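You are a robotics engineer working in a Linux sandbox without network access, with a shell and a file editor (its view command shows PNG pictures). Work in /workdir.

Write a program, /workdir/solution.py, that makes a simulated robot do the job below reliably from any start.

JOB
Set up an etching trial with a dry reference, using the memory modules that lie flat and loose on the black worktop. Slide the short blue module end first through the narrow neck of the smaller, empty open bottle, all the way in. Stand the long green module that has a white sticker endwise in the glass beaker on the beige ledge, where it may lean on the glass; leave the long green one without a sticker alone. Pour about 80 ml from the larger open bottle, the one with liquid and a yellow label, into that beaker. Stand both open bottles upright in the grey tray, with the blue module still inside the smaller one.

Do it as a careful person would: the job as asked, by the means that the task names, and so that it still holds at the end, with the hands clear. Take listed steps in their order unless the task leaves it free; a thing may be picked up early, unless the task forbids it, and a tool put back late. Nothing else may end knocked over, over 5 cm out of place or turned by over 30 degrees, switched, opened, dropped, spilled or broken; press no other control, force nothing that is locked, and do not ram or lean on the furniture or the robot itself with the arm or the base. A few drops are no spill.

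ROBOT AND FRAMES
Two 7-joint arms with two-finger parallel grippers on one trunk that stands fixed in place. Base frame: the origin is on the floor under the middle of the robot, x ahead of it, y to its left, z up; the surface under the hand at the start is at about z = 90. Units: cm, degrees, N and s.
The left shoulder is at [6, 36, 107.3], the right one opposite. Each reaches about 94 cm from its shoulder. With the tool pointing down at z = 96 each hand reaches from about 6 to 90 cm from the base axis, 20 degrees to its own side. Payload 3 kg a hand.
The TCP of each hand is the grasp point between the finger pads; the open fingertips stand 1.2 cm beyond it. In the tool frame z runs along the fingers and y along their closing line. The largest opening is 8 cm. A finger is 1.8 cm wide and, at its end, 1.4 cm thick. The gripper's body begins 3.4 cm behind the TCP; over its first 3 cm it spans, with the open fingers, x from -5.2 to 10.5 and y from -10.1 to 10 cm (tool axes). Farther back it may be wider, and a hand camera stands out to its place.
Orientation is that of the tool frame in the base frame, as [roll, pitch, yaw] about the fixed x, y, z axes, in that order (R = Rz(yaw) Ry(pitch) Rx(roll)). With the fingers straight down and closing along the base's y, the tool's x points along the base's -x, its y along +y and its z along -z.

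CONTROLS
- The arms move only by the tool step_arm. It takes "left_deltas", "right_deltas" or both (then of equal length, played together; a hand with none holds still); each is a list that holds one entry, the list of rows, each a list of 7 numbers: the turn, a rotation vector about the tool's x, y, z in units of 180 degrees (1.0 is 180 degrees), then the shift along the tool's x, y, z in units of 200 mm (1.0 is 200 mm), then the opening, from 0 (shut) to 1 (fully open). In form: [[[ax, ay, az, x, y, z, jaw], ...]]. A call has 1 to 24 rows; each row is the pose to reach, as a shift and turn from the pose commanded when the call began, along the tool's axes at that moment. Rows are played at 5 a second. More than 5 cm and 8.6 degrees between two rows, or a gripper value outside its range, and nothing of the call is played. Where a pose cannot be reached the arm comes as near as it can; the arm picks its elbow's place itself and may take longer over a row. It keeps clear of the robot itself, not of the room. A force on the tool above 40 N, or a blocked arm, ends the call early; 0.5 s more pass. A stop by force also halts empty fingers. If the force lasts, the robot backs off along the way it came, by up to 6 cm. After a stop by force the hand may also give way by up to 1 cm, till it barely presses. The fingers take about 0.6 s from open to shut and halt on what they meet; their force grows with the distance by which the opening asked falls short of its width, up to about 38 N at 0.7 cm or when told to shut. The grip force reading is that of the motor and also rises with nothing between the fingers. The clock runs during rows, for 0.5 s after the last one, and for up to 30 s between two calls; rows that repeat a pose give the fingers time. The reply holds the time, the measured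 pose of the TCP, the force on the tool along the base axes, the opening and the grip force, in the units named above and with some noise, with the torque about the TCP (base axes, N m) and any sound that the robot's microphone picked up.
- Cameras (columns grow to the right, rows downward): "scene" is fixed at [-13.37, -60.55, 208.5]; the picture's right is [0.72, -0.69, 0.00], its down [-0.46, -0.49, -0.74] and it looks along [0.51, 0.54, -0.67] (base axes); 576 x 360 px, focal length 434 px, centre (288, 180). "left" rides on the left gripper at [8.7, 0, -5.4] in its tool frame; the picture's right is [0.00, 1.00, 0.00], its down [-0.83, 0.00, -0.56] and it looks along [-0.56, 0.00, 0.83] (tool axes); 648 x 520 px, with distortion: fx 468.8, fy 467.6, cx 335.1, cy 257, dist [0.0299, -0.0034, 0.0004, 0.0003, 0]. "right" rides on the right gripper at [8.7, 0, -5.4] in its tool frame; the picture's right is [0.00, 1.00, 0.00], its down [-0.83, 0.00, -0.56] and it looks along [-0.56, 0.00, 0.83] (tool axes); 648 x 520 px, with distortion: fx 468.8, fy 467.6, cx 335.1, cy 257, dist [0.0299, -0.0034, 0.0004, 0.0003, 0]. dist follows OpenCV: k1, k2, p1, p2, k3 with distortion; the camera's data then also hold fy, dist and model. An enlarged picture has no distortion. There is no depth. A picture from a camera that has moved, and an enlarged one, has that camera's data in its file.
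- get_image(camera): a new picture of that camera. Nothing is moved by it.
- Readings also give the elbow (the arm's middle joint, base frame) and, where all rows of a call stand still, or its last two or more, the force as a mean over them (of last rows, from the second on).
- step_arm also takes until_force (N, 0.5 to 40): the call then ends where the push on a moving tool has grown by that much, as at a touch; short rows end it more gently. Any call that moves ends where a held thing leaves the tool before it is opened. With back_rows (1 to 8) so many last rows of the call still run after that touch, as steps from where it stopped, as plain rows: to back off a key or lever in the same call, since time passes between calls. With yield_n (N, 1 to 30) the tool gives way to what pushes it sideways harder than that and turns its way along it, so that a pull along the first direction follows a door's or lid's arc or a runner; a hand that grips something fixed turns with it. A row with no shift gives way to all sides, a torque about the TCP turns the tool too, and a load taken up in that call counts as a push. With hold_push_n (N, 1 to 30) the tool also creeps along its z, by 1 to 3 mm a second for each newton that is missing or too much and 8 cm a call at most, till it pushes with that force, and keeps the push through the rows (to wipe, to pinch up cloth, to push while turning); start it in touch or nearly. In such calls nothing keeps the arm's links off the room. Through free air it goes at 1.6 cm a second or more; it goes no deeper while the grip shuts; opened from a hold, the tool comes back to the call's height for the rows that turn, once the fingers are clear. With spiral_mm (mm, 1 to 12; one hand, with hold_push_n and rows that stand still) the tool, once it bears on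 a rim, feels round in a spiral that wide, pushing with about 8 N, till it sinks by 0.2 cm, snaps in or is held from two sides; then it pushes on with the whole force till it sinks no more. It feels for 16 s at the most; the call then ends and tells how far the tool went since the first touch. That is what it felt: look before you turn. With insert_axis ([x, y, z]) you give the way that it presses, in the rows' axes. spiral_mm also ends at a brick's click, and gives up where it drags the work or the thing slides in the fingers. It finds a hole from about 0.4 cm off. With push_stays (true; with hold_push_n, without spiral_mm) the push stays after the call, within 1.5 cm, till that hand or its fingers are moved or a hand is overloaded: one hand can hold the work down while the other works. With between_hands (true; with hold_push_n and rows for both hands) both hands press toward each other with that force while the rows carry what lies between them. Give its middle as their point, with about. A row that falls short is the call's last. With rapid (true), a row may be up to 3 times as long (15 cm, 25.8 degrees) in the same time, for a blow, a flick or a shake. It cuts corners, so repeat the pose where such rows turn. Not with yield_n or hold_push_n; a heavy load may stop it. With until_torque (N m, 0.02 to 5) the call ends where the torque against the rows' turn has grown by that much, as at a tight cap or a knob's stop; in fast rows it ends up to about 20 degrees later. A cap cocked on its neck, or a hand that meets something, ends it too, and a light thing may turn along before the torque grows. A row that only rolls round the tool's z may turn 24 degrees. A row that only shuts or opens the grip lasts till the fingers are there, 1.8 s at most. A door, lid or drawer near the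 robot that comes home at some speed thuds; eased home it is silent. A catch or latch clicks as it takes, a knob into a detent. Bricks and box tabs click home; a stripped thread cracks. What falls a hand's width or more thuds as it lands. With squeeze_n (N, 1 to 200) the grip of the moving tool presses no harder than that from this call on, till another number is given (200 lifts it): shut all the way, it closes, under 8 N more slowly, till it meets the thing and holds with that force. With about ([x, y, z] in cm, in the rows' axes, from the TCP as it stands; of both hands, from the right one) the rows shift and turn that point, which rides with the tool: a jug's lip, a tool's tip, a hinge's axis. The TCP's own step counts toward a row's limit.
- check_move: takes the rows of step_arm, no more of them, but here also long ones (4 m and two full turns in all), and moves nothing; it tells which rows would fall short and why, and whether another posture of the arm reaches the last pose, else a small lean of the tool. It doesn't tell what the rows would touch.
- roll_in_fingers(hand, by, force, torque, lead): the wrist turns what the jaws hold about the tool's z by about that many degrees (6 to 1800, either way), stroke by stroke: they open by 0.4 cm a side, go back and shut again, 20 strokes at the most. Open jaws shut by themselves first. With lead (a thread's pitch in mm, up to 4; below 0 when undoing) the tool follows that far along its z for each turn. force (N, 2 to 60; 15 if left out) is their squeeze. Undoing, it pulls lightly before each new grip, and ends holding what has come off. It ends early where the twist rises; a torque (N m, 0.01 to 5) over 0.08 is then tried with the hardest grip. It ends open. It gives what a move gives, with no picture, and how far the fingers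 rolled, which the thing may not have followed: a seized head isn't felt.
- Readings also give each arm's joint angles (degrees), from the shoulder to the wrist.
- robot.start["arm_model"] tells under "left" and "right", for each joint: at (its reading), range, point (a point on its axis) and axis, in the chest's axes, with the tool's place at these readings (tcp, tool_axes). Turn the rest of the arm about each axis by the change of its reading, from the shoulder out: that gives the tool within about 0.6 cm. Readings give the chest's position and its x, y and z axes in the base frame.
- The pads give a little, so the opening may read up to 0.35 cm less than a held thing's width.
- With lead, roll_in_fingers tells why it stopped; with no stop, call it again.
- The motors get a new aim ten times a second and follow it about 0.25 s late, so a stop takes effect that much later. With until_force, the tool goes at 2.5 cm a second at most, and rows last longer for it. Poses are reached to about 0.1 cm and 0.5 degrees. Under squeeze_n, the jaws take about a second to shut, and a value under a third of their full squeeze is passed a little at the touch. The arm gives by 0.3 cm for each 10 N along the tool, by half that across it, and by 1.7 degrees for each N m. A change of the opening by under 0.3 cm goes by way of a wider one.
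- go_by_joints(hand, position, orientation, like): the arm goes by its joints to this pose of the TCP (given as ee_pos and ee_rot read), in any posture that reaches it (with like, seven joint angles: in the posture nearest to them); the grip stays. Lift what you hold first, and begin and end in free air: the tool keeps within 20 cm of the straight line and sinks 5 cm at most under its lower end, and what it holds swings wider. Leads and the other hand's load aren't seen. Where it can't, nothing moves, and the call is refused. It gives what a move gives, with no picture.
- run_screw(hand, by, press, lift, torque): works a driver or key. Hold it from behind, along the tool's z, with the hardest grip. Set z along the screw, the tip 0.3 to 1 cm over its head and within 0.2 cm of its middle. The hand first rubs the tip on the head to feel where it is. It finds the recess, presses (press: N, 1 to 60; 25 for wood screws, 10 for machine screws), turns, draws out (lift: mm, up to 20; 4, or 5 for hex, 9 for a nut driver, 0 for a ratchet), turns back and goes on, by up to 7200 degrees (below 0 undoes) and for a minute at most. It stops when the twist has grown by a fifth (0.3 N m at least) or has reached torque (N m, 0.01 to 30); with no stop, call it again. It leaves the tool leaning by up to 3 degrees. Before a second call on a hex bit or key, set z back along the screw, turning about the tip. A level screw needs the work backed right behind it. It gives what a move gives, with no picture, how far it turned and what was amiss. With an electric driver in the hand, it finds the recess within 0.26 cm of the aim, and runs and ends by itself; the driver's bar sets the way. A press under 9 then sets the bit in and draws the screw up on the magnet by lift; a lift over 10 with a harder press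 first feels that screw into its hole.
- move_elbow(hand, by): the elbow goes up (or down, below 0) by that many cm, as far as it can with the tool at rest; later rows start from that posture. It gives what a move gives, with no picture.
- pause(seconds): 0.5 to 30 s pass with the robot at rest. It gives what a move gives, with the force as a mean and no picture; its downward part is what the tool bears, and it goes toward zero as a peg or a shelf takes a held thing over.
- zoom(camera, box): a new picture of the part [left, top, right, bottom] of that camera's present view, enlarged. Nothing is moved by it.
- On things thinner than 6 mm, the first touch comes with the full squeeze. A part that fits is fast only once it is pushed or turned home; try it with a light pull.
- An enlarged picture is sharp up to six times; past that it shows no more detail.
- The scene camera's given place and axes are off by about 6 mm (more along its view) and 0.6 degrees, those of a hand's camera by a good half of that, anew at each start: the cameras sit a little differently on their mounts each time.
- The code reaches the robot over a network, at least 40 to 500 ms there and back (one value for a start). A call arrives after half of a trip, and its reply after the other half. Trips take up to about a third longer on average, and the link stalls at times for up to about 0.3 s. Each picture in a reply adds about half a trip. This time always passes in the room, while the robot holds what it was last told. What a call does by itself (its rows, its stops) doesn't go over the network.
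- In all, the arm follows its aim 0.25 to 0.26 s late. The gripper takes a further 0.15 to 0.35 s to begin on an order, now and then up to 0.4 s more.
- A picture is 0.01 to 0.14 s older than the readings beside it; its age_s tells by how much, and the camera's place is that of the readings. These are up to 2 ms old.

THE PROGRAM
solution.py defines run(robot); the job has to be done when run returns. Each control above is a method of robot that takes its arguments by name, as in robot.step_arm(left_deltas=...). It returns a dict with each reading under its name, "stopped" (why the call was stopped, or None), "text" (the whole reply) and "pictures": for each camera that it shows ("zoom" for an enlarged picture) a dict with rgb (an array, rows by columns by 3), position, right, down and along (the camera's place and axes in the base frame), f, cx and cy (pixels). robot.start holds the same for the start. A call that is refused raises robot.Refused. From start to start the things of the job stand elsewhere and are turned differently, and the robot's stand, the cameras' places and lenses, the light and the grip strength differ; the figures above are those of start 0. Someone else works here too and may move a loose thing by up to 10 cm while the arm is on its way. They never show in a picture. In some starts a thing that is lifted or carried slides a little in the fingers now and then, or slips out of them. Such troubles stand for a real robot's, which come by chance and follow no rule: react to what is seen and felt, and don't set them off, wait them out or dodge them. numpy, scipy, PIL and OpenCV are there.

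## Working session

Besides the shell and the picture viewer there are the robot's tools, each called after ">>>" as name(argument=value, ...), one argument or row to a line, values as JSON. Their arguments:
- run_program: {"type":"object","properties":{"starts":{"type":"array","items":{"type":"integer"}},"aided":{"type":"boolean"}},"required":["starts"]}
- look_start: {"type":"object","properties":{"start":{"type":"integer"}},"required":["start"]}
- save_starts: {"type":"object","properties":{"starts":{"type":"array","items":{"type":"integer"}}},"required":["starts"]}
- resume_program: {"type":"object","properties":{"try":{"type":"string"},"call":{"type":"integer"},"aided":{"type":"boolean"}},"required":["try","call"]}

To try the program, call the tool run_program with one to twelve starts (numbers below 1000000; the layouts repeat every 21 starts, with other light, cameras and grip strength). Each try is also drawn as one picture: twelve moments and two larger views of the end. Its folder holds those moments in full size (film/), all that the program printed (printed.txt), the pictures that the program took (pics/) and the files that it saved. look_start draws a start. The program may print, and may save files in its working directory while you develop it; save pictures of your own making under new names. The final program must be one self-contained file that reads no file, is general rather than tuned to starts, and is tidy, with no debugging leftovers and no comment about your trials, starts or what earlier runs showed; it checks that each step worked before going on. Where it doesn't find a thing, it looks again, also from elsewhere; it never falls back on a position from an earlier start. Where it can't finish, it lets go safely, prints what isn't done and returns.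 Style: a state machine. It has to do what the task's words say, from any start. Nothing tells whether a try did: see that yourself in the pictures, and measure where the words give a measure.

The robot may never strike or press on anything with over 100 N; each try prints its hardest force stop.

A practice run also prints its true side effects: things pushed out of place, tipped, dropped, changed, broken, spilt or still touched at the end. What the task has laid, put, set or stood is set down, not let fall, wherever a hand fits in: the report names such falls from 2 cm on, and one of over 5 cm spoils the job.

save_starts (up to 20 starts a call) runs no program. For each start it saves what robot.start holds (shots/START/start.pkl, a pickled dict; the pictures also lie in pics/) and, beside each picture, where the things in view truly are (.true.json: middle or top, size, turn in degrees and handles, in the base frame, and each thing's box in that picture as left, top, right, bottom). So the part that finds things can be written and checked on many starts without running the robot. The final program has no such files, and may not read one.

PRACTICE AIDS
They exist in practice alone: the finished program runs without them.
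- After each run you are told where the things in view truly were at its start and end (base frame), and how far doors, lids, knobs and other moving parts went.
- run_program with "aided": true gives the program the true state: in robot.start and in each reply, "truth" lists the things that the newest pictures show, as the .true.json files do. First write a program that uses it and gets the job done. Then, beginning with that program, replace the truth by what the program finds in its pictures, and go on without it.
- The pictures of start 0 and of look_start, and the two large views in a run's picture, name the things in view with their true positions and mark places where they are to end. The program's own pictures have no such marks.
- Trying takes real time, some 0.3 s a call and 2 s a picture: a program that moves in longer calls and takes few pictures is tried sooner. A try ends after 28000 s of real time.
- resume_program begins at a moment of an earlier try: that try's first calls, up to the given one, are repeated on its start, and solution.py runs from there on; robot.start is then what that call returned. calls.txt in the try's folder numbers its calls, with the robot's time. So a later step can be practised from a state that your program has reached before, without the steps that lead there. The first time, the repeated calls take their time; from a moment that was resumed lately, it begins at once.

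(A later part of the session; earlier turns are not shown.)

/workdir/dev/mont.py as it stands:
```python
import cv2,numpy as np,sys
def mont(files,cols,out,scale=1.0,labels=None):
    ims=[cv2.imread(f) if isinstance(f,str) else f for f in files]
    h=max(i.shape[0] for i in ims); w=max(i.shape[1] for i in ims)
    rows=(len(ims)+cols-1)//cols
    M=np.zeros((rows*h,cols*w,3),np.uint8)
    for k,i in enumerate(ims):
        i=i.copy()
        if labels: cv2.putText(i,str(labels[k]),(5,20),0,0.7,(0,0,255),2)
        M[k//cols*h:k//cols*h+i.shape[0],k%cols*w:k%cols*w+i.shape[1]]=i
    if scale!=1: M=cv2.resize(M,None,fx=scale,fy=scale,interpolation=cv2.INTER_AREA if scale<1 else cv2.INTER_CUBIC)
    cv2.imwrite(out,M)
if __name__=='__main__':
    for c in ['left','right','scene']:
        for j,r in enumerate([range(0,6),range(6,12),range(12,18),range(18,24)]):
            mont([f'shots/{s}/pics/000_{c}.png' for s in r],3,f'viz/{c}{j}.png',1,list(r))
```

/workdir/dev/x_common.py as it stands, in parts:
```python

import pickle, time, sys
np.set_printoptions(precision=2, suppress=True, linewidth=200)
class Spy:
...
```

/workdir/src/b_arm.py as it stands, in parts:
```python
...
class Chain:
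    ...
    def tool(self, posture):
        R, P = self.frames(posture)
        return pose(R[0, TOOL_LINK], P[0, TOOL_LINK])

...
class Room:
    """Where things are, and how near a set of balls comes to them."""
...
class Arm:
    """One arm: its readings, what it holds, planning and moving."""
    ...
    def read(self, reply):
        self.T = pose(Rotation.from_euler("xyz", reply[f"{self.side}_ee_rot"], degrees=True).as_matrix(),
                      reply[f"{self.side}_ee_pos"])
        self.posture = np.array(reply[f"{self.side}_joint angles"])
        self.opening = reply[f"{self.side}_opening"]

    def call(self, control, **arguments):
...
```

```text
truly, at the start (base frame, cm): laptop memory module middle [63.6, -5.7, 90.5], turned 72.0 degrees; sample bottle top [54.6, -20.0, 90.4], turned -32.0 degrees; column stand middle [93.9, 21.9, 118.0], turned -90.0 degrees; memory module middle [65.1, -4.0, 90.2], turned -99.0 degrees; beaker top [53.5, 15.5, 90.4], turned 1.0 degrees; etchant bottle middle [42.7, 24.6, 96.8], turned -7.0 degrees; lab beaker middle [53.3, 15.5, 94.7], turned 1.0 degrees; laptop tray middle [40.9, 6.1, 91.6], turned 93.0 degrees; sample bottle middle [54.6, -20.0, 94.7], turned -32.0 degrees; pump plug middle [50.7, -47.7, 107.0], turned -90.0 degrees; white vent plug middle [75.8, 19.8, 103.4], turned -90.0 degrees; bluish PTFE tubing middle [76.9, 26.5, 105.7]; bluish PTFE tubing middle [77.9, 16.7, 105.7]; thick silicone tubing middle [77.7, 7.4, 108.7]; thick silicone tubing middle [79.6, -13.0, 102.3]; luer collar middle [79.6, 24.6, 108.0], turned -150.0 degrees
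truly, at the end (base frame, cm): laptop memory module middle [63.6, -5.7, 90.5], turned 72.0 degrees; sample bottle top [54.6, -20.0, 90.4], turned -32.0 degrees; column stand middle [93.9, 21.9, 118.0], turned -90.0 degrees; memory module middle [65.1, -4.0, 90.2], turned -99.0 degrees; beaker top [53.5, 15.5, 90.4], turned 1.0 degrees; etchant bottle middle [42.7, 24.6, 96.8], turned -7.0 degrees; lab beaker middle [53.3, 15.5, 94.7], turned 1.0 degrees; laptop tray middle [40.9, 6.1, 91.6], turned 93.0 degrees; sample bottle middle [54.6, -20.0, 94.7], turned -32.0 degrees; pump plug middle [50.7, -47.7, 107.0], turned -90.0 degrees; luer collar middle [76.8, 5.9, 105.6], turned -84.0 degrees; thin PTFE tubing middle [73.2, 7.3, 97.2]; memory module middle [68.3, -1.4, 90.1], turned -99.0 degrees; flow cell middle [71.8, 12.2, 94.3], turned -112.0 degrees; thin PTFE tubing middle [79.5, -1.9, 115.4]; memory module middle [68.8, 24.0, 93.3], turned -116.0 degrees
truly, parts that move: pump speed dial turns from 0 (shut) to 270 (open) degrees: 129.6 at the start, 129.6 to 129.6 on the way, 129.6 at the end; pump power switch turns from -14 (shut) to 14 (open) degrees: 14 at the start, 14 to 14 on the way, 14 at the end; max key slides from 0 (shut) to 2 (open) mm: -0 at the start, -0 to -0 on the way, -0 at the end
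}
5 go_by_joints left {} t 12.8  [32.21, 36.79, 134.51] F [-0.5, -0.2, -1.0]  open 7.99 0.2 q [-10, -61, 5, 131, 3, 87, -96] 
True
6 go_by_joints right {} t 15.3  [32.35, -32.06, 134.08] F [0.1, 0.0, 0.0]  open 7.97 0.0 q [-1, -60, 8, 131, -2, 87, -84] 
True
7 get_image {'camera': 'left'}
8 get_image {'camera': 'right'}
9 go_by_joints left {} t 18.3  [41.16, 20.97, 112.4] F [0.5, -0.1, 0.3]  open 7.99 0.0 q [20, -26, 17, 138, -26, 79, -65] 
10 get_image {'camera': 'left'}
11 go_by_joints left {} t 20.8  [45.14, 24.17, 113.02] F [0.8, -0.7, -0.4]  open 7.99 0.1 q [9, -14, 9, 123, -4, 90, -62] 
12 get_image {'camera': 'left'}
13 go_by_joints left {} t 23.1  [50.3, 13.66, 108.18] F [-0.1, -0.5, -0.3]  open 7.99 0.0 q [21, -12, 15, 134, -38, 57, -80] 
14 get_image {'camera': 'left'}
15 go_by_joints left {} t 25.8  [50.3, 11.29, 107.59] F [-0.1, 0.2, 0.3]  open 7.99 0.1 q [24, -8, 16, 132, -44, 60, -113] 
16 get_image {'camera': 'left'}
17 go_by_joints left {} t 28.9  [36.87, 5.19, 118.74] F [-0.4, -0.3, -0.4]  open 7.99 0.1 q [26, -35, 25, 139, -19, 57, -109] 
18 get_image {'camera': 'left'}
Traceback (most recent call last):
  File "solution.py", line 289, in call
    reply = getattr(self.robot, control)(**arguments)
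  File "solution.py", line 461, in f
    t=time.time(); s.n+=1; r=getattr(s.r,name)(**k); s.note(r)
                             ~~~~~~~~~~~~~~~~~^^^^^
Refused: it found no way there; nothing moved

The above exception was the direct cause of the following exception:

Traceback (most recent call last):
  File "solution.py", line 516, in run
    L.travel(L.route(park['left']))
    ~~~~~~~~^^^^^^^^^^^^^^^^^^^^^^^
  File "solution.py", line 391, in travel
    reply = self.call("go_by_joints", hand=self.side, position=T[:3, 3].tolist(), like=goal.tolist(),
  File "solution.py", line 291, in call
    raise Trouble(f"{control} was refused: {refusal}") from refusal
<run_path>.Trouble: go_by_joints was refused: it found no way there; nothing moved

start 8: the program crashed; ended at 26 s after 19 calls; force stops 0; side effects: none; picture: runs/011_start8/film.png
truly, at the start (base frame, cm): laptop memory module middle [63.6, -0.7, 90.5], turned 72.0 degrees; sample bottle top [44.9, -19.2, 90.4], turned 54.0 degrees; column stand middle [93.9, 26.9, 118.0], turned -90.0 degrees; memory module middle [65.1, 1.0, 90.2], turned -99.0 degrees; beaker top [51.7, 2.7, 90.4], turned -80.0 degrees; etchant bottle middle [37.7, 37.9, 96.8], turned -134.0 degrees; lab beaker middle [51.7, 2.9, 94.7], turned -80.0 degrees; laptop tray middle [36.0, 9.3, 91.6], turned -85.0 degrees; sample bottle middle [44.9, -19.2, 94.7], turned 54.0 degrees; pump plug middle [50.7, -42.7, 107.0], turned -90.0 degrees; luer socket middle [77.1, 10.3, 114.5], turned -91.0 degrees; luer collar middle [77.1, 10.5, 113.6], turned -91.0 degrees; thin PTFE tubing middle [79.5, 3.1, 115.4]; bluish PTFE tubing middle [76.9, 31.5, 105.7]; thick silicone tubing middle [79.6, -8.0, 102.3]; luer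 collar middle [79.6, 29.6, 108.0], turned -150.0 degrees
truly, at the end (base frame, cm): laptop memory module middle [63.6, -0.7, 90.5], turned 72.0 degrees; sample bottle top [44.9, -19.2, 90.4], turned 54.0 degrees; column stand middle [93.9, 26.9, 118.0], turned -90.0 degrees; memory module middle [65.1, 1.0, 90.2], turned -99.0 degrees; beaker top [51.7, 2.7, 90.4], turned -80.0 degrees; etchant bottle middle [37.7, 37.9, 96.8], turned -134.0 degrees; lab beaker middle [51.7, 2.9, 94.7], turned -80.0 degrees; laptop tray middle [36.0, 9.3, 91.6], turned -85.0 degrees; sample bottle middle [44.9, -19.2, 94.7], turned 54.0 degrees; pump plug middle [50.7, -42.7, 107.0], turned -90.0 degrees; flow cell middle [71.8, 17.2, 94.3], turned -112.0 degrees; memory module middle [68.8, 29.1, 93.3], turned -116.0 degrees; thin PTFE tubing middle [79.5, 3.1, 115.4]; blue ported cap middle [76.6, 24.2, 97.6], turned -90.0 degrees; memory module middle [68.3, 3.7, 90.1], turned -99.0 degrees; white vent plug middle [75.0, 30.0, 101.4], turned -90.0 degrees
truly, parts that move: pump speed dial turns from 0 (shut) to 270 (open) degrees: 129.6 at the start, 129.6 to 129.6 on the way, 129.6 at the end; pump power switch turns from -14 (shut) to 14 (open) degrees: 14 at the start, 14 to 14 on the way, 14 at the end; white tube clamp turns from 0 (shut) to 60 (open) degrees: -0 at the start, -0 to -0 on the way, -0 at the end
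ht'}
5 go_by_joints left {} t 11.9  [32.23, 36.73, 134.47] F [-0.8, -0.2, -0.3]  open 8.01 0.1 q [-17, -61, 7, 131, 7, 88, -100] 
True
6 go_by_joints right {} t 14.3  [32.4, -32.06, 134.07] F [0.2, 0.2, -0.6]  open 7.98 0.0 q [-13, -61, 12, 131, 6, 88, -92] 
True
7 get_image {'camera': 'left'}
8 get_image {'camera': 'right'}
9 go_by_joints left {} t 16.7  [38.14, 33.49, 112.4] F [-0.1, -0.2, 0.3]  open 8.01 0.1 q [6, -33, 14, 143, -22, 87, -56] 
10 get_image {'camera': 'left'}
11 go_by_joints left {} t 18.8  [39.2, 30.73, 109.98] F [-0.3, 0.2, -0.2]  open 8.01 0.1 q [18, -16, 14, 138, -37, 101, -41] 
12 get_image {'camera': 'left'}
13 go_by_joints left {} t 20.9  [49.15, -0.52, 108.23] F [-0.2, -0.7, -0.3]  open 8.01 0.2 q [7, 6, 44, 114, -41, 71, -68] 
14 get_image {'camera': 'left'}
15 go_by_joints left {} t 23.0  [48.99, 2.63, 108.75] F [-0.1, 0.9, 0.2]  open 8.01 0.1 q [19, -5, 24, 124, -22, 55, -50] 
16 get_image {'camera': 'left'}
17 go_by_joints left {} t 25.8  [40.34, 14.9, 118.2] F [0.2, 0.3, -0.4]  open 8.01 0.0 q [19, -24, 15, 125, -5, 86, -74] 
18 get_image {'camera': 'left'}
Traceback (most recent call last):
  File "solution.py", line 289, in call
    reply = getattr(self.robot, control)(**arguments)
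  File "solution.py", line 461, in f
    t=time.time(); s.n+=1; r=getattr(s.r,name)(**k); s.note(r)
                             ~~~~~~~~~~~~~~~~~^^^^^
Refused: it found no way there; nothing moved

The above exception was the direct cause of the following exception:

Traceback (most recent call last):
  File "solution.py", line 516, in run
    L.travel(L.route(park['left']))
    ~~~~~~~~^^^^^^^^^^^^^^^^^^^^^^^
  File "solution.py", line 391, in travel
    reply = self.call("go_by_joints", hand=self.side, position=T[:3, 3].tolist(), like=goal.tolist(),
  File "solution.py", line 291, in call
    raise Trouble(f"{control} was refused: {refusal}") from refusal
<run_path>.Trouble: go_by_joints was refused: it found no way there; nothing moved

start 9: the program crashed; ended at 32 s after 19 calls; force stops 0; side effects: none; picture: runs/011_start9/film.png
truly, at the start (base frame, cm): laptop memory module middle [58.6, -10.7, 90.5], turned 72.0 degrees; sample bottle top [39.5, -22.4, 90.4], turned -151.0 degrees; column stand middle [88.9, 16.9, 118.0], turned -90.0 degrees; memory module middle [60.1, -9.0, 90.2], turned -99.0 degrees; beaker top [44.5, -9.0, 90.4], turned -44.0 degrees; etchant bottle middle [40.6, 17.3, 96.8], turned 145.0 degrees; lab beaker middle [44.4, -8.9, 94.7], turned -44.0 degrees; laptop tray middle [30.0, -6.0, 91.6], turned -90.0 degrees; sample bottle middle [39.5, -22.4, 94.7], turned -151.0 degrees; pump plug middle [45.7, -52.7, 107.0], turned -90.0 degrees; luer socket middle [72.1, 0.2, 114.5], turned -91.0 degrees; luer collar middle [72.1, 0.5, 113.6], turned -91.0 degrees; thick silicone tubing middle [72.7, 2.4, 108.7]; white vent plug middle [70.8, 14.8, 103.4], turned -90.0 degrees; bluish PTFE tubing middle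 [72.9, 11.7, 105.7]; bluish PTFE tubing middle [71.9, 21.5, 105.7]
truly, at the end (base frame, cm): laptop memory module middle [58.6, -10.7, 90.5], turned 72.0 degrees; sample bottle top [39.5, -22.4, 90.4], turned -151.0 degrees; column stand middle [88.9, 16.9, 118.0], turned -90.0 degrees; memory module middle [60.1, -9.0, 90.2], turned -99.0 degrees; etchant bottle middle [40.6, 17.3, 96.8], turned 145.0 degrees; lab beaker middle [44.4, -8.9, 94.7], turned -44.0 degrees; laptop tray middle [30.0, -6.0, 91.6], turned -90.0 degrees; sample bottle middle [39.5, -22.4, 94.7], turned -151.0 degrees; pump plug middle [45.7, -52.7, 107.0], turned -90.0 degrees; thin PTFE tubing middle [68.2, 2.3, 97.2]; thick silicone tubing middle [72.7, 2.4, 108.7]; flow cell middle [66.8, 7.2, 94.3], turned -112.0 degrees; memory module middle [63.3, -6.4, 90.1], turned -99.0 degrees; white vent plug middle [70.8, 14.8, 103.4], turned -90.0 degrees; memory module middle [63.8, 19.0, 93.3], turned -116.0 degrees; thin PTFE tubing middle [74.5, -6.9, 115.4]
truly, parts that move: pump speed dial turns from 0 (shut) to 270 (open) degrees: 129.6 at the start, 129.6 to 129.6 on the way, 129.6 at the end; pump power switch turns from -14 (shut) to 14 (open) degrees: 14 at the start, 14 to 14 on the way, 14 at the end
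'}
5 go_by_joints left {} t 13.5  [32.17, 36.73, 134.49] F [0.6, 0.6, -0.9]  open 7.99 0.1 q [-2, -60, 2, 131, -2, 87, -91] 
True
6 go_by_joints right {} t 16.3  [32.38, -32.01, 134.14] F [0.2, 0.2, 0.4]  open 8.01 0.1 q [-13, -62, 12, 131, 6, 87, -93] 
True
7 get_image {'camera': 'left'}
8 get_image {'camera': 'right'}
9 go_by_joints left {} t 19.2  [37.24, 14.46, 112.38] F [-0.3, 0.1, -0.1]  open 7.99 0.0 q [21, -36, 25, 147, -22, 65, -85] 
10 get_image {'camera': 'left'}
11 go_by_joints left {} t 22.2  [41.98, 16.39, 113.2] F [-0.3, -0.8, 0.6]  open 7.99 0.1 q [16, -20, 15, 128, -4, 82, -77] 
12 get_image {'camera': 'left'}
13 go_by_joints left {} t 25.2  [40.45, -6.58, 108.14] F [-0.1, 0.0, 0.0]  open 7.99 0.1 q [32, -11, 21, 137, -35, 29, -116] 
14 get_image {'camera': 'left'}
15 go_by_joints left {} t 27.9  [41.34, -6.24, 108.19] F [0.2, 0.7, -0.1]  open 7.99 0.1 q [24, -11, 27, 138, -18, 25, -94] 
16 get_image {'camera': 'left'}
17 go_by_joints left {} t 31.3  [31.41, 2.38, 117.72] F [0.6, 0.5, 0.5]  open 7.99 0.0 q [37, -39, 18, 144, -2, 52, -107] 
18 get_image {'camera': 'left'}
Traceback (most recent call last):
  File "solution.py", line 289, in call
    reply = getattr(self.robot, control)(**arguments)
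  File "solution.py", line 461, in f
    t=time.time(); s.n+=1; r=getattr(s.r,name)(**k); s.note(r)
                             ~~~~~~~~~~~~~~~~~^^^^^
Refused: it found no way there; nothing moved

The above exception was the direct cause of the following exception:

Traceback (most recent call last):
  File "solution.py", line 516, in run
    L.travel(L.route(park['left']))
    ~~~~~~~~^^^^^^^^^^^^^^^^^^^^^^^
  File "solution.py", line 391, in travel
    reply = self.call("go_by_joints", hand=self.side, position=T[:3, 3].tolist(), like=goal.tolist(),
  File "solution.py", line 291, in call
    raise Trouble(f"{control} was refused: {refusal}") from refusal
<run_path>.Trouble: go_by_joints was refused: it found no way there; nothing moved

start 10: the program crashed; ended at 26 s after 19 calls; force stops 0; side effects: none; picture: runs/011_start10/film.png
truly, at the start (base frame, cm): laptop memory module middle [63.6, -0.7, 90.5], turned 72.0 degrees; sample bottle top [44.4, -27.0, 90.4], turned 55.0 degrees; column stand middle [93.9, 26.9, 118.0], turned -90.0 degrees; memory module middle [65.1, 1.0, 90.2], turned -99.0 degrees; beaker top [36.0, 21.3, 90.4], turned 122.0 degrees; etchant bottle middle [44.7, 35.2, 96.8], turned 97.0 degrees; lab beaker middle [36.1, 21.1, 94.7], turned 122.0 degrees; laptop tray middle [34.9, 0.3, 91.6], turned 79.0 degrees; sample bottle middle [44.4, -27.0, 94.7], turned 55.0 degrees; pump plug middle [50.7, -42.7, 107.0], turned -90.0 degrees; white vent plug middle [75.8, 24.8, 103.4], turned -90.0 degrees; bluish PTFE tubing middle [76.9, 31.5, 105.7]; bluish PTFE tubing middle [77.9, 21.7, 105.7]; white vent plug middle [75.0, 30.0, 101.4], turned -90.0 degrees; thick silicone tubing middle [77.7, 12.4,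 108.7]; luer collar middle [79.6, 29.6, 108.0], turned -150.0 degrees
truly, at the end (base frame, cm): laptop memory module middle [63.6, -0.7, 90.5], turned 72.0 degrees; sample bottle top [44.4, -27.0, 90.4], turned 55.0 degrees; column stand middle [93.9, 26.9, 118.0], turned -90.0 degrees; memory module middle [65.1, 1.0, 90.2], turned -99.0 degrees; beaker top [36.0, 21.3, 90.4], turned 122.0 degrees; etchant bottle middle [44.7, 35.2, 96.8], turned 97.0 degrees; lab beaker middle [36.1, 21.1, 94.7], turned 122.0 degrees; laptop tray middle [34.9, 0.3, 91.6], turned 79.0 degrees; sample bottle middle [44.4, -27.0, 94.7], turned 55.0 degrees; pump plug middle [50.7, -42.7, 107.0], turned -90.0 degrees; thin PTFE tubing middle [73.2, 12.3, 97.2]; memory module middle [68.3, 3.6, 90.1], turned -99.0 degrees; thin PTFE tubing middle [79.5, 3.1, 115.4]; flow cell middle [71.8, 17.2, 94.3], turned -112.0 degrees; thick silicone tubing middle [75.4, -1.9, 96.9]; thick silicone tubing middle [80.2, 9.6, 105.6]
truly, parts that move: pump speed dial turns from 0 (shut) to 270 (open) degrees: 129.6 at the start, 129.6 to 129.6 on the way, 129.6 at the end; pump power switch turns from -14 (shut) to 14 (open) degrees: 14 at the start, 14 to 14 on the way, 14 at the end; max key slides from 0 (shut) to 2 (open) mm: -0 at the start, -0 to -0 on the way, -0 at the end
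 'right'}
5 go_by_joints left {} t 12.3  [32.12, 36.75, 134.49] F [-0.2, -0.2, 0.0]  open 7.98 0.0 q [-16, -61, 7, 131, 7, 87, -100] 
True
6 go_by_joints right {} t 14.8  [32.35, -32.0, 134.1] F [-0.6, 0.1, 0.6]  open 8.03 0.0 q [-12, -62, 12, 131, 6, 87, -92] 
True
7 get_image {'camera': 'left'}
8 get_image {'camera': 'right'}
9 go_by_joints left {} t 17.2  [43.99, 30.15, 112.39] F [0.1, -0.9, 0.4]  open 7.98 0.0 q [6, -31, 16, 144, -28, 70, -77] 
10 get_image {'camera': 'left'}
11 go_by_joints left {} t 19.4  [43.3, 34.4, 113.2] F [-0.2, -0.8, 0.0]  open 7.98 0.0 q [2, -37, 6, 146, -12, 66, -66] 
12 get_image {'camera': 'left'}
13 go_by_joints left {} t 21.2  [35.41, 18.21, 108.2] F [0.2, 0.6, 1.4]  open 7.98 0.0 q [23, -30, 22, 146, -21, 78, -58] 
14 get_image {'camera': 'left'}
15 go_by_joints left {} t 23.5  [38.41, 16.21, 107.47] F [-0.4, -0.7, 1.2]  open 7.98 0.1 q [29, -8, 13, 127, -19, 96, -68] 
16 get_image {'camera': 'left'}
17 go_by_joints left {} t 26.0  [39.28, 5.84, 118.12] F [0.0, -0.6, 1.0]  open 7.98 0.1 q [19, -14, 24, 115, -4, 88, -65] 
18 get_image {'camera': 'left'}
Traceback (most recent call last):
  File "solution.py", line 289, in call
    reply = getattr(self.robot, control)(**arguments)
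  File "solution.py", line 461, in f
    t=time.time(); s.n+=1; r=getattr(s.r,name)(**k); s.note(r)
                             ~~~~~~~~~~~~~~~~~^^^^^
Refused: it found no way there; nothing moved

The above exception was the direct cause of the following exception:

Traceback (most recent call last):
  File "solution.py", line 516, in run
    L.travel(L.route(park['left']))
    ~~~~~~~~^^^^^^^^^^^^^^^^^^^^^^^
  File "solution.py", line 391, in travel
    reply = self.call("go_by_joints", hand=self.side, position=T[:3, 3].tolist(), like=goal.tolist(),
  File "solution.py", line 291, in call
    raise Trouble(f"{control} was refused: {refusal}") from refusal
<run_path>.Trouble: go_by_joints was refused: it found no way there; nothing moved

start 11: the program crashed; ended at 10 s after 2 calls; force stops 0; side effects: none; picture: runs/011_start11/film.png
truly, at the start (base frame, cm): laptop memory module middle [58.6, -0.7, 90.5], turned 72.0 degrees; sample bottle top [44.0, 5.7, 90.4], turned 113.0 degrees; column stand middle [88.9, 26.9, 118.0], turned -90.0 degrees; memory module middle [60.1, 1.0, 90.2], turned -99.0 degrees; beaker top [47.1, 23.7, 90.4], turned 168.0 degrees; etchant bottle middle [37.3, 25.7, 96.8], turned 90.0 degrees; lab beaker middle [47.3, 23.7, 94.7], turned 168.0 degrees; laptop tray middle [27.9, 2.8, 91.6], turned 100.0 degrees; sample bottle middle [44.0, 5.7, 94.7], turned 113.0 degrees; thin PTFE tubing middle [74.5, 3.1, 115.4]; luer socket middle [75.7, -4.1, 110.2], turned -86.0 degrees; luer collar middle [75.6, -4.6, 109.2], turned -86.0 degrees; bluish PTFE tubing middle [71.9, 31.5, 105.7]; luer collar middle [74.6, 29.6, 108.0], turned -150.0 degrees; luer socket middle [75.1, 28.7, 108.1], turned -150.0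 degrees; white vent plug middle [70.8, 24.8, 103.4], turned -90.0 degrees
truly, at the end (base frame, cm): laptop memory module middle [58.6, -0.7, 90.5], turned 72.0 degrees; sample bottle top [44.0, 5.7, 90.4], turned 113.0 degrees; column stand middle [88.9, 26.9, 118.0], turned -90.0 degrees; memory module middle [60.1, 1.0, 90.2], turned -99.0 degrees; beaker top [47.1, 23.7, 90.4], turned 168.0 degrees; etchant bottle middle [37.3, 25.7, 96.8], turned 90.0 degrees; lab beaker middle [47.3, 23.7, 94.7], turned 168.0 degrees; laptop tray middle [27.9, 2.8, 91.6], turned 100.0 degrees; sample bottle middle [44.0, 5.7, 94.7], turned 113.0 degrees; pump plug middle [45.7, -42.7, 107.0], turned -90.0 degrees; thin PTFE tubing middle [79.6, 21.3, 116.0]
truly, parts that move: pump speed dial turns from 0 (shut) to 270 (open) degrees: 129.6 at the start, 129.6 to 129.6 on the way, 129.6 at the end
1 go_by_joints left {} t 4.8  [40.83, 24.04, 138.72] F [-0.4, 0.1, 0.1]  open 8.0 0.0 q [24, -47, 1, 124, -14, 71, -154] 
True
2 go_by_joints right {} t 10.0  [40.87, -23.95, 138.66] F [-0.2, -0.6, 0.3]  open 8.01 0.0 q [44, -47, -9, 123, -27, 75, -144] 
Traceback (most recent call last):
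  File "solution.py", line 501, in run
    print(a.go(station([45,y,148],[45,y,90],(0,180))) is not None)
          ~~~~^^^^^^^^^^^^^^^^^^^^^^^^^^^^^^^^^^^^^^^
  File "solution.py", line 402, in go
    self.travel(route)
    ~~~~~~~~~~~^^^^^^^
  File "solution.py", line 395, in travel
    raise Trouble("the arm took another posture than planned")
<run_path>.Trouble: the arm took another posture than planned

start 12: the program crashed; ended at 27 s after 20 calls; force stops 0; side effects: none; picture: runs/011_start12/film.png
truly, at the start (base frame, cm): laptop memory module middle [58.6, -5.7, 90.5], turned 72.0 degrees; sample bottle top [38.7, -33.6, 90.4], turned -20.0 degrees; column stand middle [88.9, 21.9, 118.0], turned -90.0 degrees; memory module middle [60.1, -4.0, 90.2], turned -99.0 degrees; beaker top [32.0, 16.5, 90.4], turned -114.0 degrees; etchant bottle middle [35.8, 27.8, 96.8], turned -157.0 degrees; lab beaker middle [32.1, 16.7, 94.7], turned -114.0 degrees; laptop tray middle [30.2, -3.5, 91.6], turned -108.0 degrees; sample bottle middle [38.7, -33.6, 94.7], turned -20.0 degrees; luer socket middle [72.1, 5.2, 114.5], turned -91.0 degrees; thin PTFE tubing middle [79.6, 16.3, 116.0]; luer collar middle [74.6, 24.6, 108.0], turned -150.0 degrees; luer collar middle [72.1, 5.5, 113.6], turned -91.0 degrees; luer socket middle [75.1, 23.7, 108.1], turned -150.0 degrees; bluish PTFE tubing middle [71.9, 26.5, 105.7]; pump plug middle [45.7, -47.7, 107.0], turned -90.0 degrees
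truly, at the end (base frame, cm): laptop memory module middle [58.6, -5.7, 90.5], turned 72.0 degrees; sample bottle top [38.7, -33.6, 90.4], turned -20.0 degrees; column stand middle [88.9, 21.9, 118.0], turned -90.0 degrees; memory module middle [60.1, -4.0, 90.2], turned -99.0 degrees; beaker top [32.0, 16.5, 90.4], turned -114.0 degrees; etchant bottle middle [35.8, 27.8, 96.8], turned -157.0 degrees; lab beaker middle [32.1, 16.7, 94.7], turned -114.0 degrees; laptop tray middle [30.2, -3.5, 91.6], turned -108.0 degrees; sample bottle middle [38.7, -33.6, 94.7], turned -20.0 degrees; thin PTFE tubing middle [68.2, 7.3, 97.2]; thin PTFE tubing middle [74.5, -1.9, 115.4]; memory module middle [63.3, -1.4, 90.1], turned -99.0 degrees; flow cell middle [66.8, 12.2, 94.3], turned -112.0 degrees; luer collar middle [73.2, 2.5, 100.7], turned -94.0 degrees; thick silicone tubing middle [70.4, -6.9, 96.9]; thick silicone tubing middle [75.2, 4.6, 105.6]
truly, parts that move: pump speed dial turns from 0 (shut) to 270 (open) degrees: 129.6 at the start, 129.6 to 129.6 on the way, 129.6 at the end; pump power switch turns from -14 (shut) to 14 (open) degrees: 14 at the start, 14 to 14 on the way, 14 at the end
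': 'right'}
6 go_by_joints left {} t 14.3  [32.15, 36.76, 134.48] F [0.2, 0.1, 0.3]  open 8.0 0.0 q [2, -60, 0, 131, -4, 87, -88] 
True
7 go_by_joints right {} t 16.7  [32.43, -32.0, 134.12] F [0.2, -0.5, -0.7]  open 7.99 0.0 q [-13, -61, 12, 131, 6, 88, -92] 
True
8 get_image {'camera': 'left'}
9 get_image {'camera': 'right'}
10 go_by_joints left {} t 18.9  [36.23, 23.68, 112.38] F [1.2, 1.0, 0.3]  open 8.0 0.0 q [2, -30, 29, 137, -12, 92, -49] 
11 get_image {'camera': 'left'}
12 go_by_joints left {} t 20.9  [40.06, 25.82, 112.08] F [0.2, 0.4, -0.6]  open 8.0 0.1 q [2, -14, 19, 124, -6, 102, -62] 
13 get_image {'camera': 'left'}
14 go_by_joints left {} t 22.7  [31.46, 13.51, 108.24] F [0.0, 0.5, -0.6]  open 8.0 0.0 q [27, -28, 27, 143, -17, 82, -53] 
15 get_image {'camera': 'left'}
16 go_by_joints left {} t 24.7  [34.75, 12.68, 107.87] F [1.0, -0.2, 0.1]  open 8.0 0.1 q [31, -10, 15, 127, -11, 96, -65] 
17 get_image {'camera': 'left'}
18 go_by_joints left {} t 27.1  [34.53, 2.01, 118.19] F [-0.6, -0.2, 1.4]  open 8.0 0.0 q [22, -16, 28, 116, -1, 89, -59] 
19 get_image {'camera': 'left'}
Traceback (most recent call last):
  File "solution.py", line 289, in call
    reply = getattr(self.robot, control)(**arguments)
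  File "solution.py", line 461, in f
    t=time.time(); s.n+=1; r=getattr(s.r,name)(**k); s.note(r)
                             ~~~~~~~~~~~~~~~~~^^^^^
Refused: it found no way there; nothing moved

The above exception was the direct cause of the following exception:

Traceback (most recent call last):
  File "solution.py", line 516, in run
    L.travel(L.route(park['left']))
    ~~~~~~~~^^^^^^^^^^^^^^^^^^^^^^^
  File "solution.py", line 391, in travel
    reply = self.call("go_by_joints", hand=self.side, position=T[:3, 3].tolist(), like=goal.tolist(),
  File "solution.py", line 291, in call
    raise Trouble(f"{control} was refused: {refusal}") from refusal
<run_path>.Trouble: go_by_joints was refused: it found no way there; nothing moved
```

```bash
cd /workdir; ls runs
```

```text
002_start1
004_start0
005_start0
006_start0
007_start0
008_start0
009_start0
010_start0
011_start1
011_start10
011_start11
011_start12
011_start2
011_start3
011_start4
011_start5
011_start6
011_start7
011_start8
011_start9
```

```bash
cd /workdir; python - <<'EOF'
s=open('dev/x_common.py').read()
s=s.replace("import pickle, time, sys\n","""import pickle, time, sys, builtins, traceback
LOG=open('log.txt','w') if 'solution.py' in sys._getframe().f_code.co_filename else sys.stdout
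def print(*a): builtins.print(*a,file=LOG,flush=True)
""")
open('dev/x_common.py','w').write(s)
EOF
cat > dev/x6.py <<'EOF'

def run(robot):
    robot=Spy(robot); room=Room(); room.corner=np.array([73.2,-48.5])
    L,R=Arm(robot,'left',room),Arm(robot,'right',room); L.other,R.other=R,L
    def go(a,goal,like=True):
        goal=np.array(goal,float); T=a.chain.tool(goal); k=dict(like=goal.tolist()) if like else {}
        q0=a.posture
        try: r=a.call("go_by_joints", hand=a.side, position=T[:3, 3].tolist(), orientation=Rotation.from_matrix(T[:3, :3]).as_euler("xyz", degrees=True).tolist(),**k); print('OK ',q0.round(),goal.round(),np.abs(a.posture-goal).max().round(1)); return True
        except Trouble as e: print('REF',q0.round(),goal.round(),like,e); return False
    s=L.posture.copy(); g=np.array([-2,-60,2,131,-2,87,-91.])
    for goal,like in ((g,True),(g,False),(g+[0,5,0,0,0,0,0],True),(g+[0,10,0,0,0,0,0],True),(g+[15,0,0,0,0,0,0],True),(g+[0,0,0,-15,0,0,0],True),(g+[0,0,0,0,0,0,30],True),(g*.8+s*.2,True),((g+s)/2,True)):
        if go(L,goal,like): go(L,s)
    go(L,(g+s)/2); go(L,g)
    for q in ([20,-7,6,100,1,87,26],[78,-54,-22,120,-48,90,-128],[78,-54,-22,120,-48,90,-128],[100,-54,-22,120,-48,90,-128]): go(L,q)
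EOF
cat src/a_core.py src/b_arm.py dev/x_common.py dev/x6.py > solution.py
```

```text
(no output)
```

>>> resume_program(
  try="runs/011_start6",
  call=17,
  aided=true,
)

```text
start 6: the program ran to its end; ended at 62 s after 19 calls; force stops 0; side effects: none; picture: runs/012_start6/film.png
truly, at the start (base frame, cm): laptop memory module middle [78.6, -10.7, 90.5], turned 72.0 degrees; sample bottle top [51.9, -38.9, 90.4], turned -86.0 degrees; column stand middle [108.9, 16.9, 118.0], turned -90.0 degrees; memory module middle [80.1, -9.0, 90.2], turned -99.0 degrees; etchant bottle middle [51.5, 22.7, 96.8], turned -79.0 degrees; lab beaker middle [63.3, 25.0, 94.7], turned -58.0 degrees; laptop tray middle [60.8, -4.7, 91.6], turned -165.0 degrees; sample bottle middle [51.9, -38.9, 94.7], turned -86.0 degrees; pump plug middle [65.7, -52.7, 107.0], turned -90.0 degrees
truly, at the end (base frame, cm): laptop memory module middle [78.6, -10.7, 90.5], turned 72.0 degrees; sample bottle top [51.9, -38.9, 90.4], turned -86.0 degrees; column stand middle [108.9, 16.9, 118.0], turned -90.0 degrees; memory module middle [80.1, -9.0, 90.2], turned -99.0 degrees; beaker top [63.4, 24.9, 90.4], turned -58.0 degrees; etchant bottle middle [51.5, 22.7, 96.8], turned -79.0 degrees; lab beaker middle [63.3, 25.0, 94.7], turned -58.0 degrees; laptop tray middle [60.8, -4.7, 91.6], turned -165.0 degrees; sample bottle middle [51.9, -38.9, 94.7], turned -86.0 degrees
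```

```bash
cd /workdir; grep -v "go_by_joints left" runs/012_start6/log.txt | cut -c1-200; grep "go_by_joints left" runs/012_start6/log.txt | cut -c1-60
```

```text
REF [  22.    7.   25.  100.  -38.   60. -104.] [ -2. -60.   2. 131.  -2.  87. -91.] True go_by_joints was refused: it found no way there; nothing moved
REF [  22.    7.   25.  100.  -38.   60. -104.] [ -2. -60.   2. 131.  -2.  87. -91.] False go_by_joints was refused: it found no way there; nothing moved
OK  [  22.    7.   25.  100.  -38.   60. -104.] [ -2. -55.   2. 131.  -2.  87. -91.] 2.0
OK  [  0. -55.   1. 131.  -3.  87. -90.] [  22.    7.   25.  100.  -38.   60. -104.] 0.5
OK  [  22.    7.   25.  100.  -38.   60. -104.] [ -2. -50.   2. 131.  -2.  87. -91.] 1.0
OK  [ -3. -50.   3. 131.  -2.  87. -92.] [  22.    7.   25.  100.  -38.   60. -104.] 1.1
REF [  22.    7.   26.  100.  -38.   60. -104.] [ 13. -60.   2. 131.  -2.  87. -91.] True go_by_joints was refused: it found no way there; nothing moved
REF [  22.    7.   26.  100.  -38.   60. -104.] [ -2. -60.   2. 116.  -2.  87. -91.] True go_by_joints was refused: it found no way there; nothing moved
REF [  22.    7.   26.  100.  -38.   60. -104.] [ -2. -60.   2. 131.  -2.  87. -61.] True go_by_joints was refused: it found no way there; nothing moved
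OK  [  22.    7.   26.  100.  -38.   60. -104.] [  3. -47.   7. 125.  -9.  82. -94.] 0.2
OK  [  3. -47.   6. 125.  -9.  82. -94.] [  22.    7.   25.  100.  -38.   60. -104.] 1.2
OK  [  21.    7.   26.  100.  -39.   60. -104.] [ 10. -26.  13. 116. -20.  74. -98.] 1.5
OK  [ 12. -26.  12. 116. -21.  74. -97.] [  22.    7.   25.  100.  -38.   60. -104.] 1.1
OK  [  21.    7.   26.  100.  -38.   60. -104.] [ 10. -26.  13. 116. -20.  74. -98.] 1.6
REF [ 12. -26.  12. 116. -21.  74. -97.] [ -2. -60.   2. 131.  -2.  87. -91.] True go_by_joints was refused: it found no way there; nothing moved
OK  [ 12. -26.  12. 116. -21.  74. -97.] [ 20.  -7.   6. 100.   1.  87.  26.] 3.9
OK  [ 16.  -7.  10. 100.   1.  87.  26.] [  78.  -54.  -22.  120.  -48.   90. -128.] 33.9
OK  [  44.  -47.   -9.  122.  -27.   75. -144.] [  78.  -54.  -22.  120.  -48.   90. -128.] 0.5
OK  [  78.  -54.  -22.  120.  -48.   90. -128.] [ 100.  -54.  -22.  120.  -48.   90. -128.] 3.6
3 go_by_joints left {} t 30.5  [34.56, 36.39, 132.24] F [-0.
4 go_by_joints left {} t 33.3  [56.73, -5.62, 118.58] F [0.4
5 go_by_joints left {} t 35.8  [36.57, 36.49, 129.71] F [0.3
6 go_by_joints left {} t 38.3  [56.69, -5.62, 118.6] F [0.8,
10 go_by_joints left {} t 41.3  [39.86, 32.34, 134.74] F [-0
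11 go_by_joints left {} t 43.7  [56.74, -5.61, 118.53] F [-0
12 go_by_joints left {} t 45.5  [50.16, 21.54, 131.85] F [0.
13 go_by_joints left {} t 47.4  [56.74, -5.58, 118.57] F [1.
14 go_by_joints left {} t 49.4  [50.18, 21.61, 131.87] F [-0
16 go_by_joints left {} t 53.4  [52.43, 12.75, 125.15] F [0.
17 go_by_joints left {} t 58.2  [40.93, 23.67, 139.23] F [0.
18 go_by_joints left {} t 60.0  [40.93, 23.66, 139.23] F [-0
19 go_by_joints left {} t 61.6  [33.77, 11.44, 139.25] F [0.
```

```bash
cd /workdir; python -c "
import sys; sys.path.insert(0,'dev')
from mont import mont
mont([f'runs/011_start{s}/sv_{h}.png' for s in (1,3,4,6,7,8) for h in 'RL'],4,'viz/a.png',.75,[s for s in (1,3,4,6,7,8) for h in 'RL'])
S=(1,3,4,6,7,8,9,10,12)
mont([f'runs/011_start{s}/{n}.png' for n in ('etchant_top','etchant_obl','beaker_top','beaker_obl','tray') for s in S[:6]],6,'viz/b.png',.5)"
```

```text
(no output)
```

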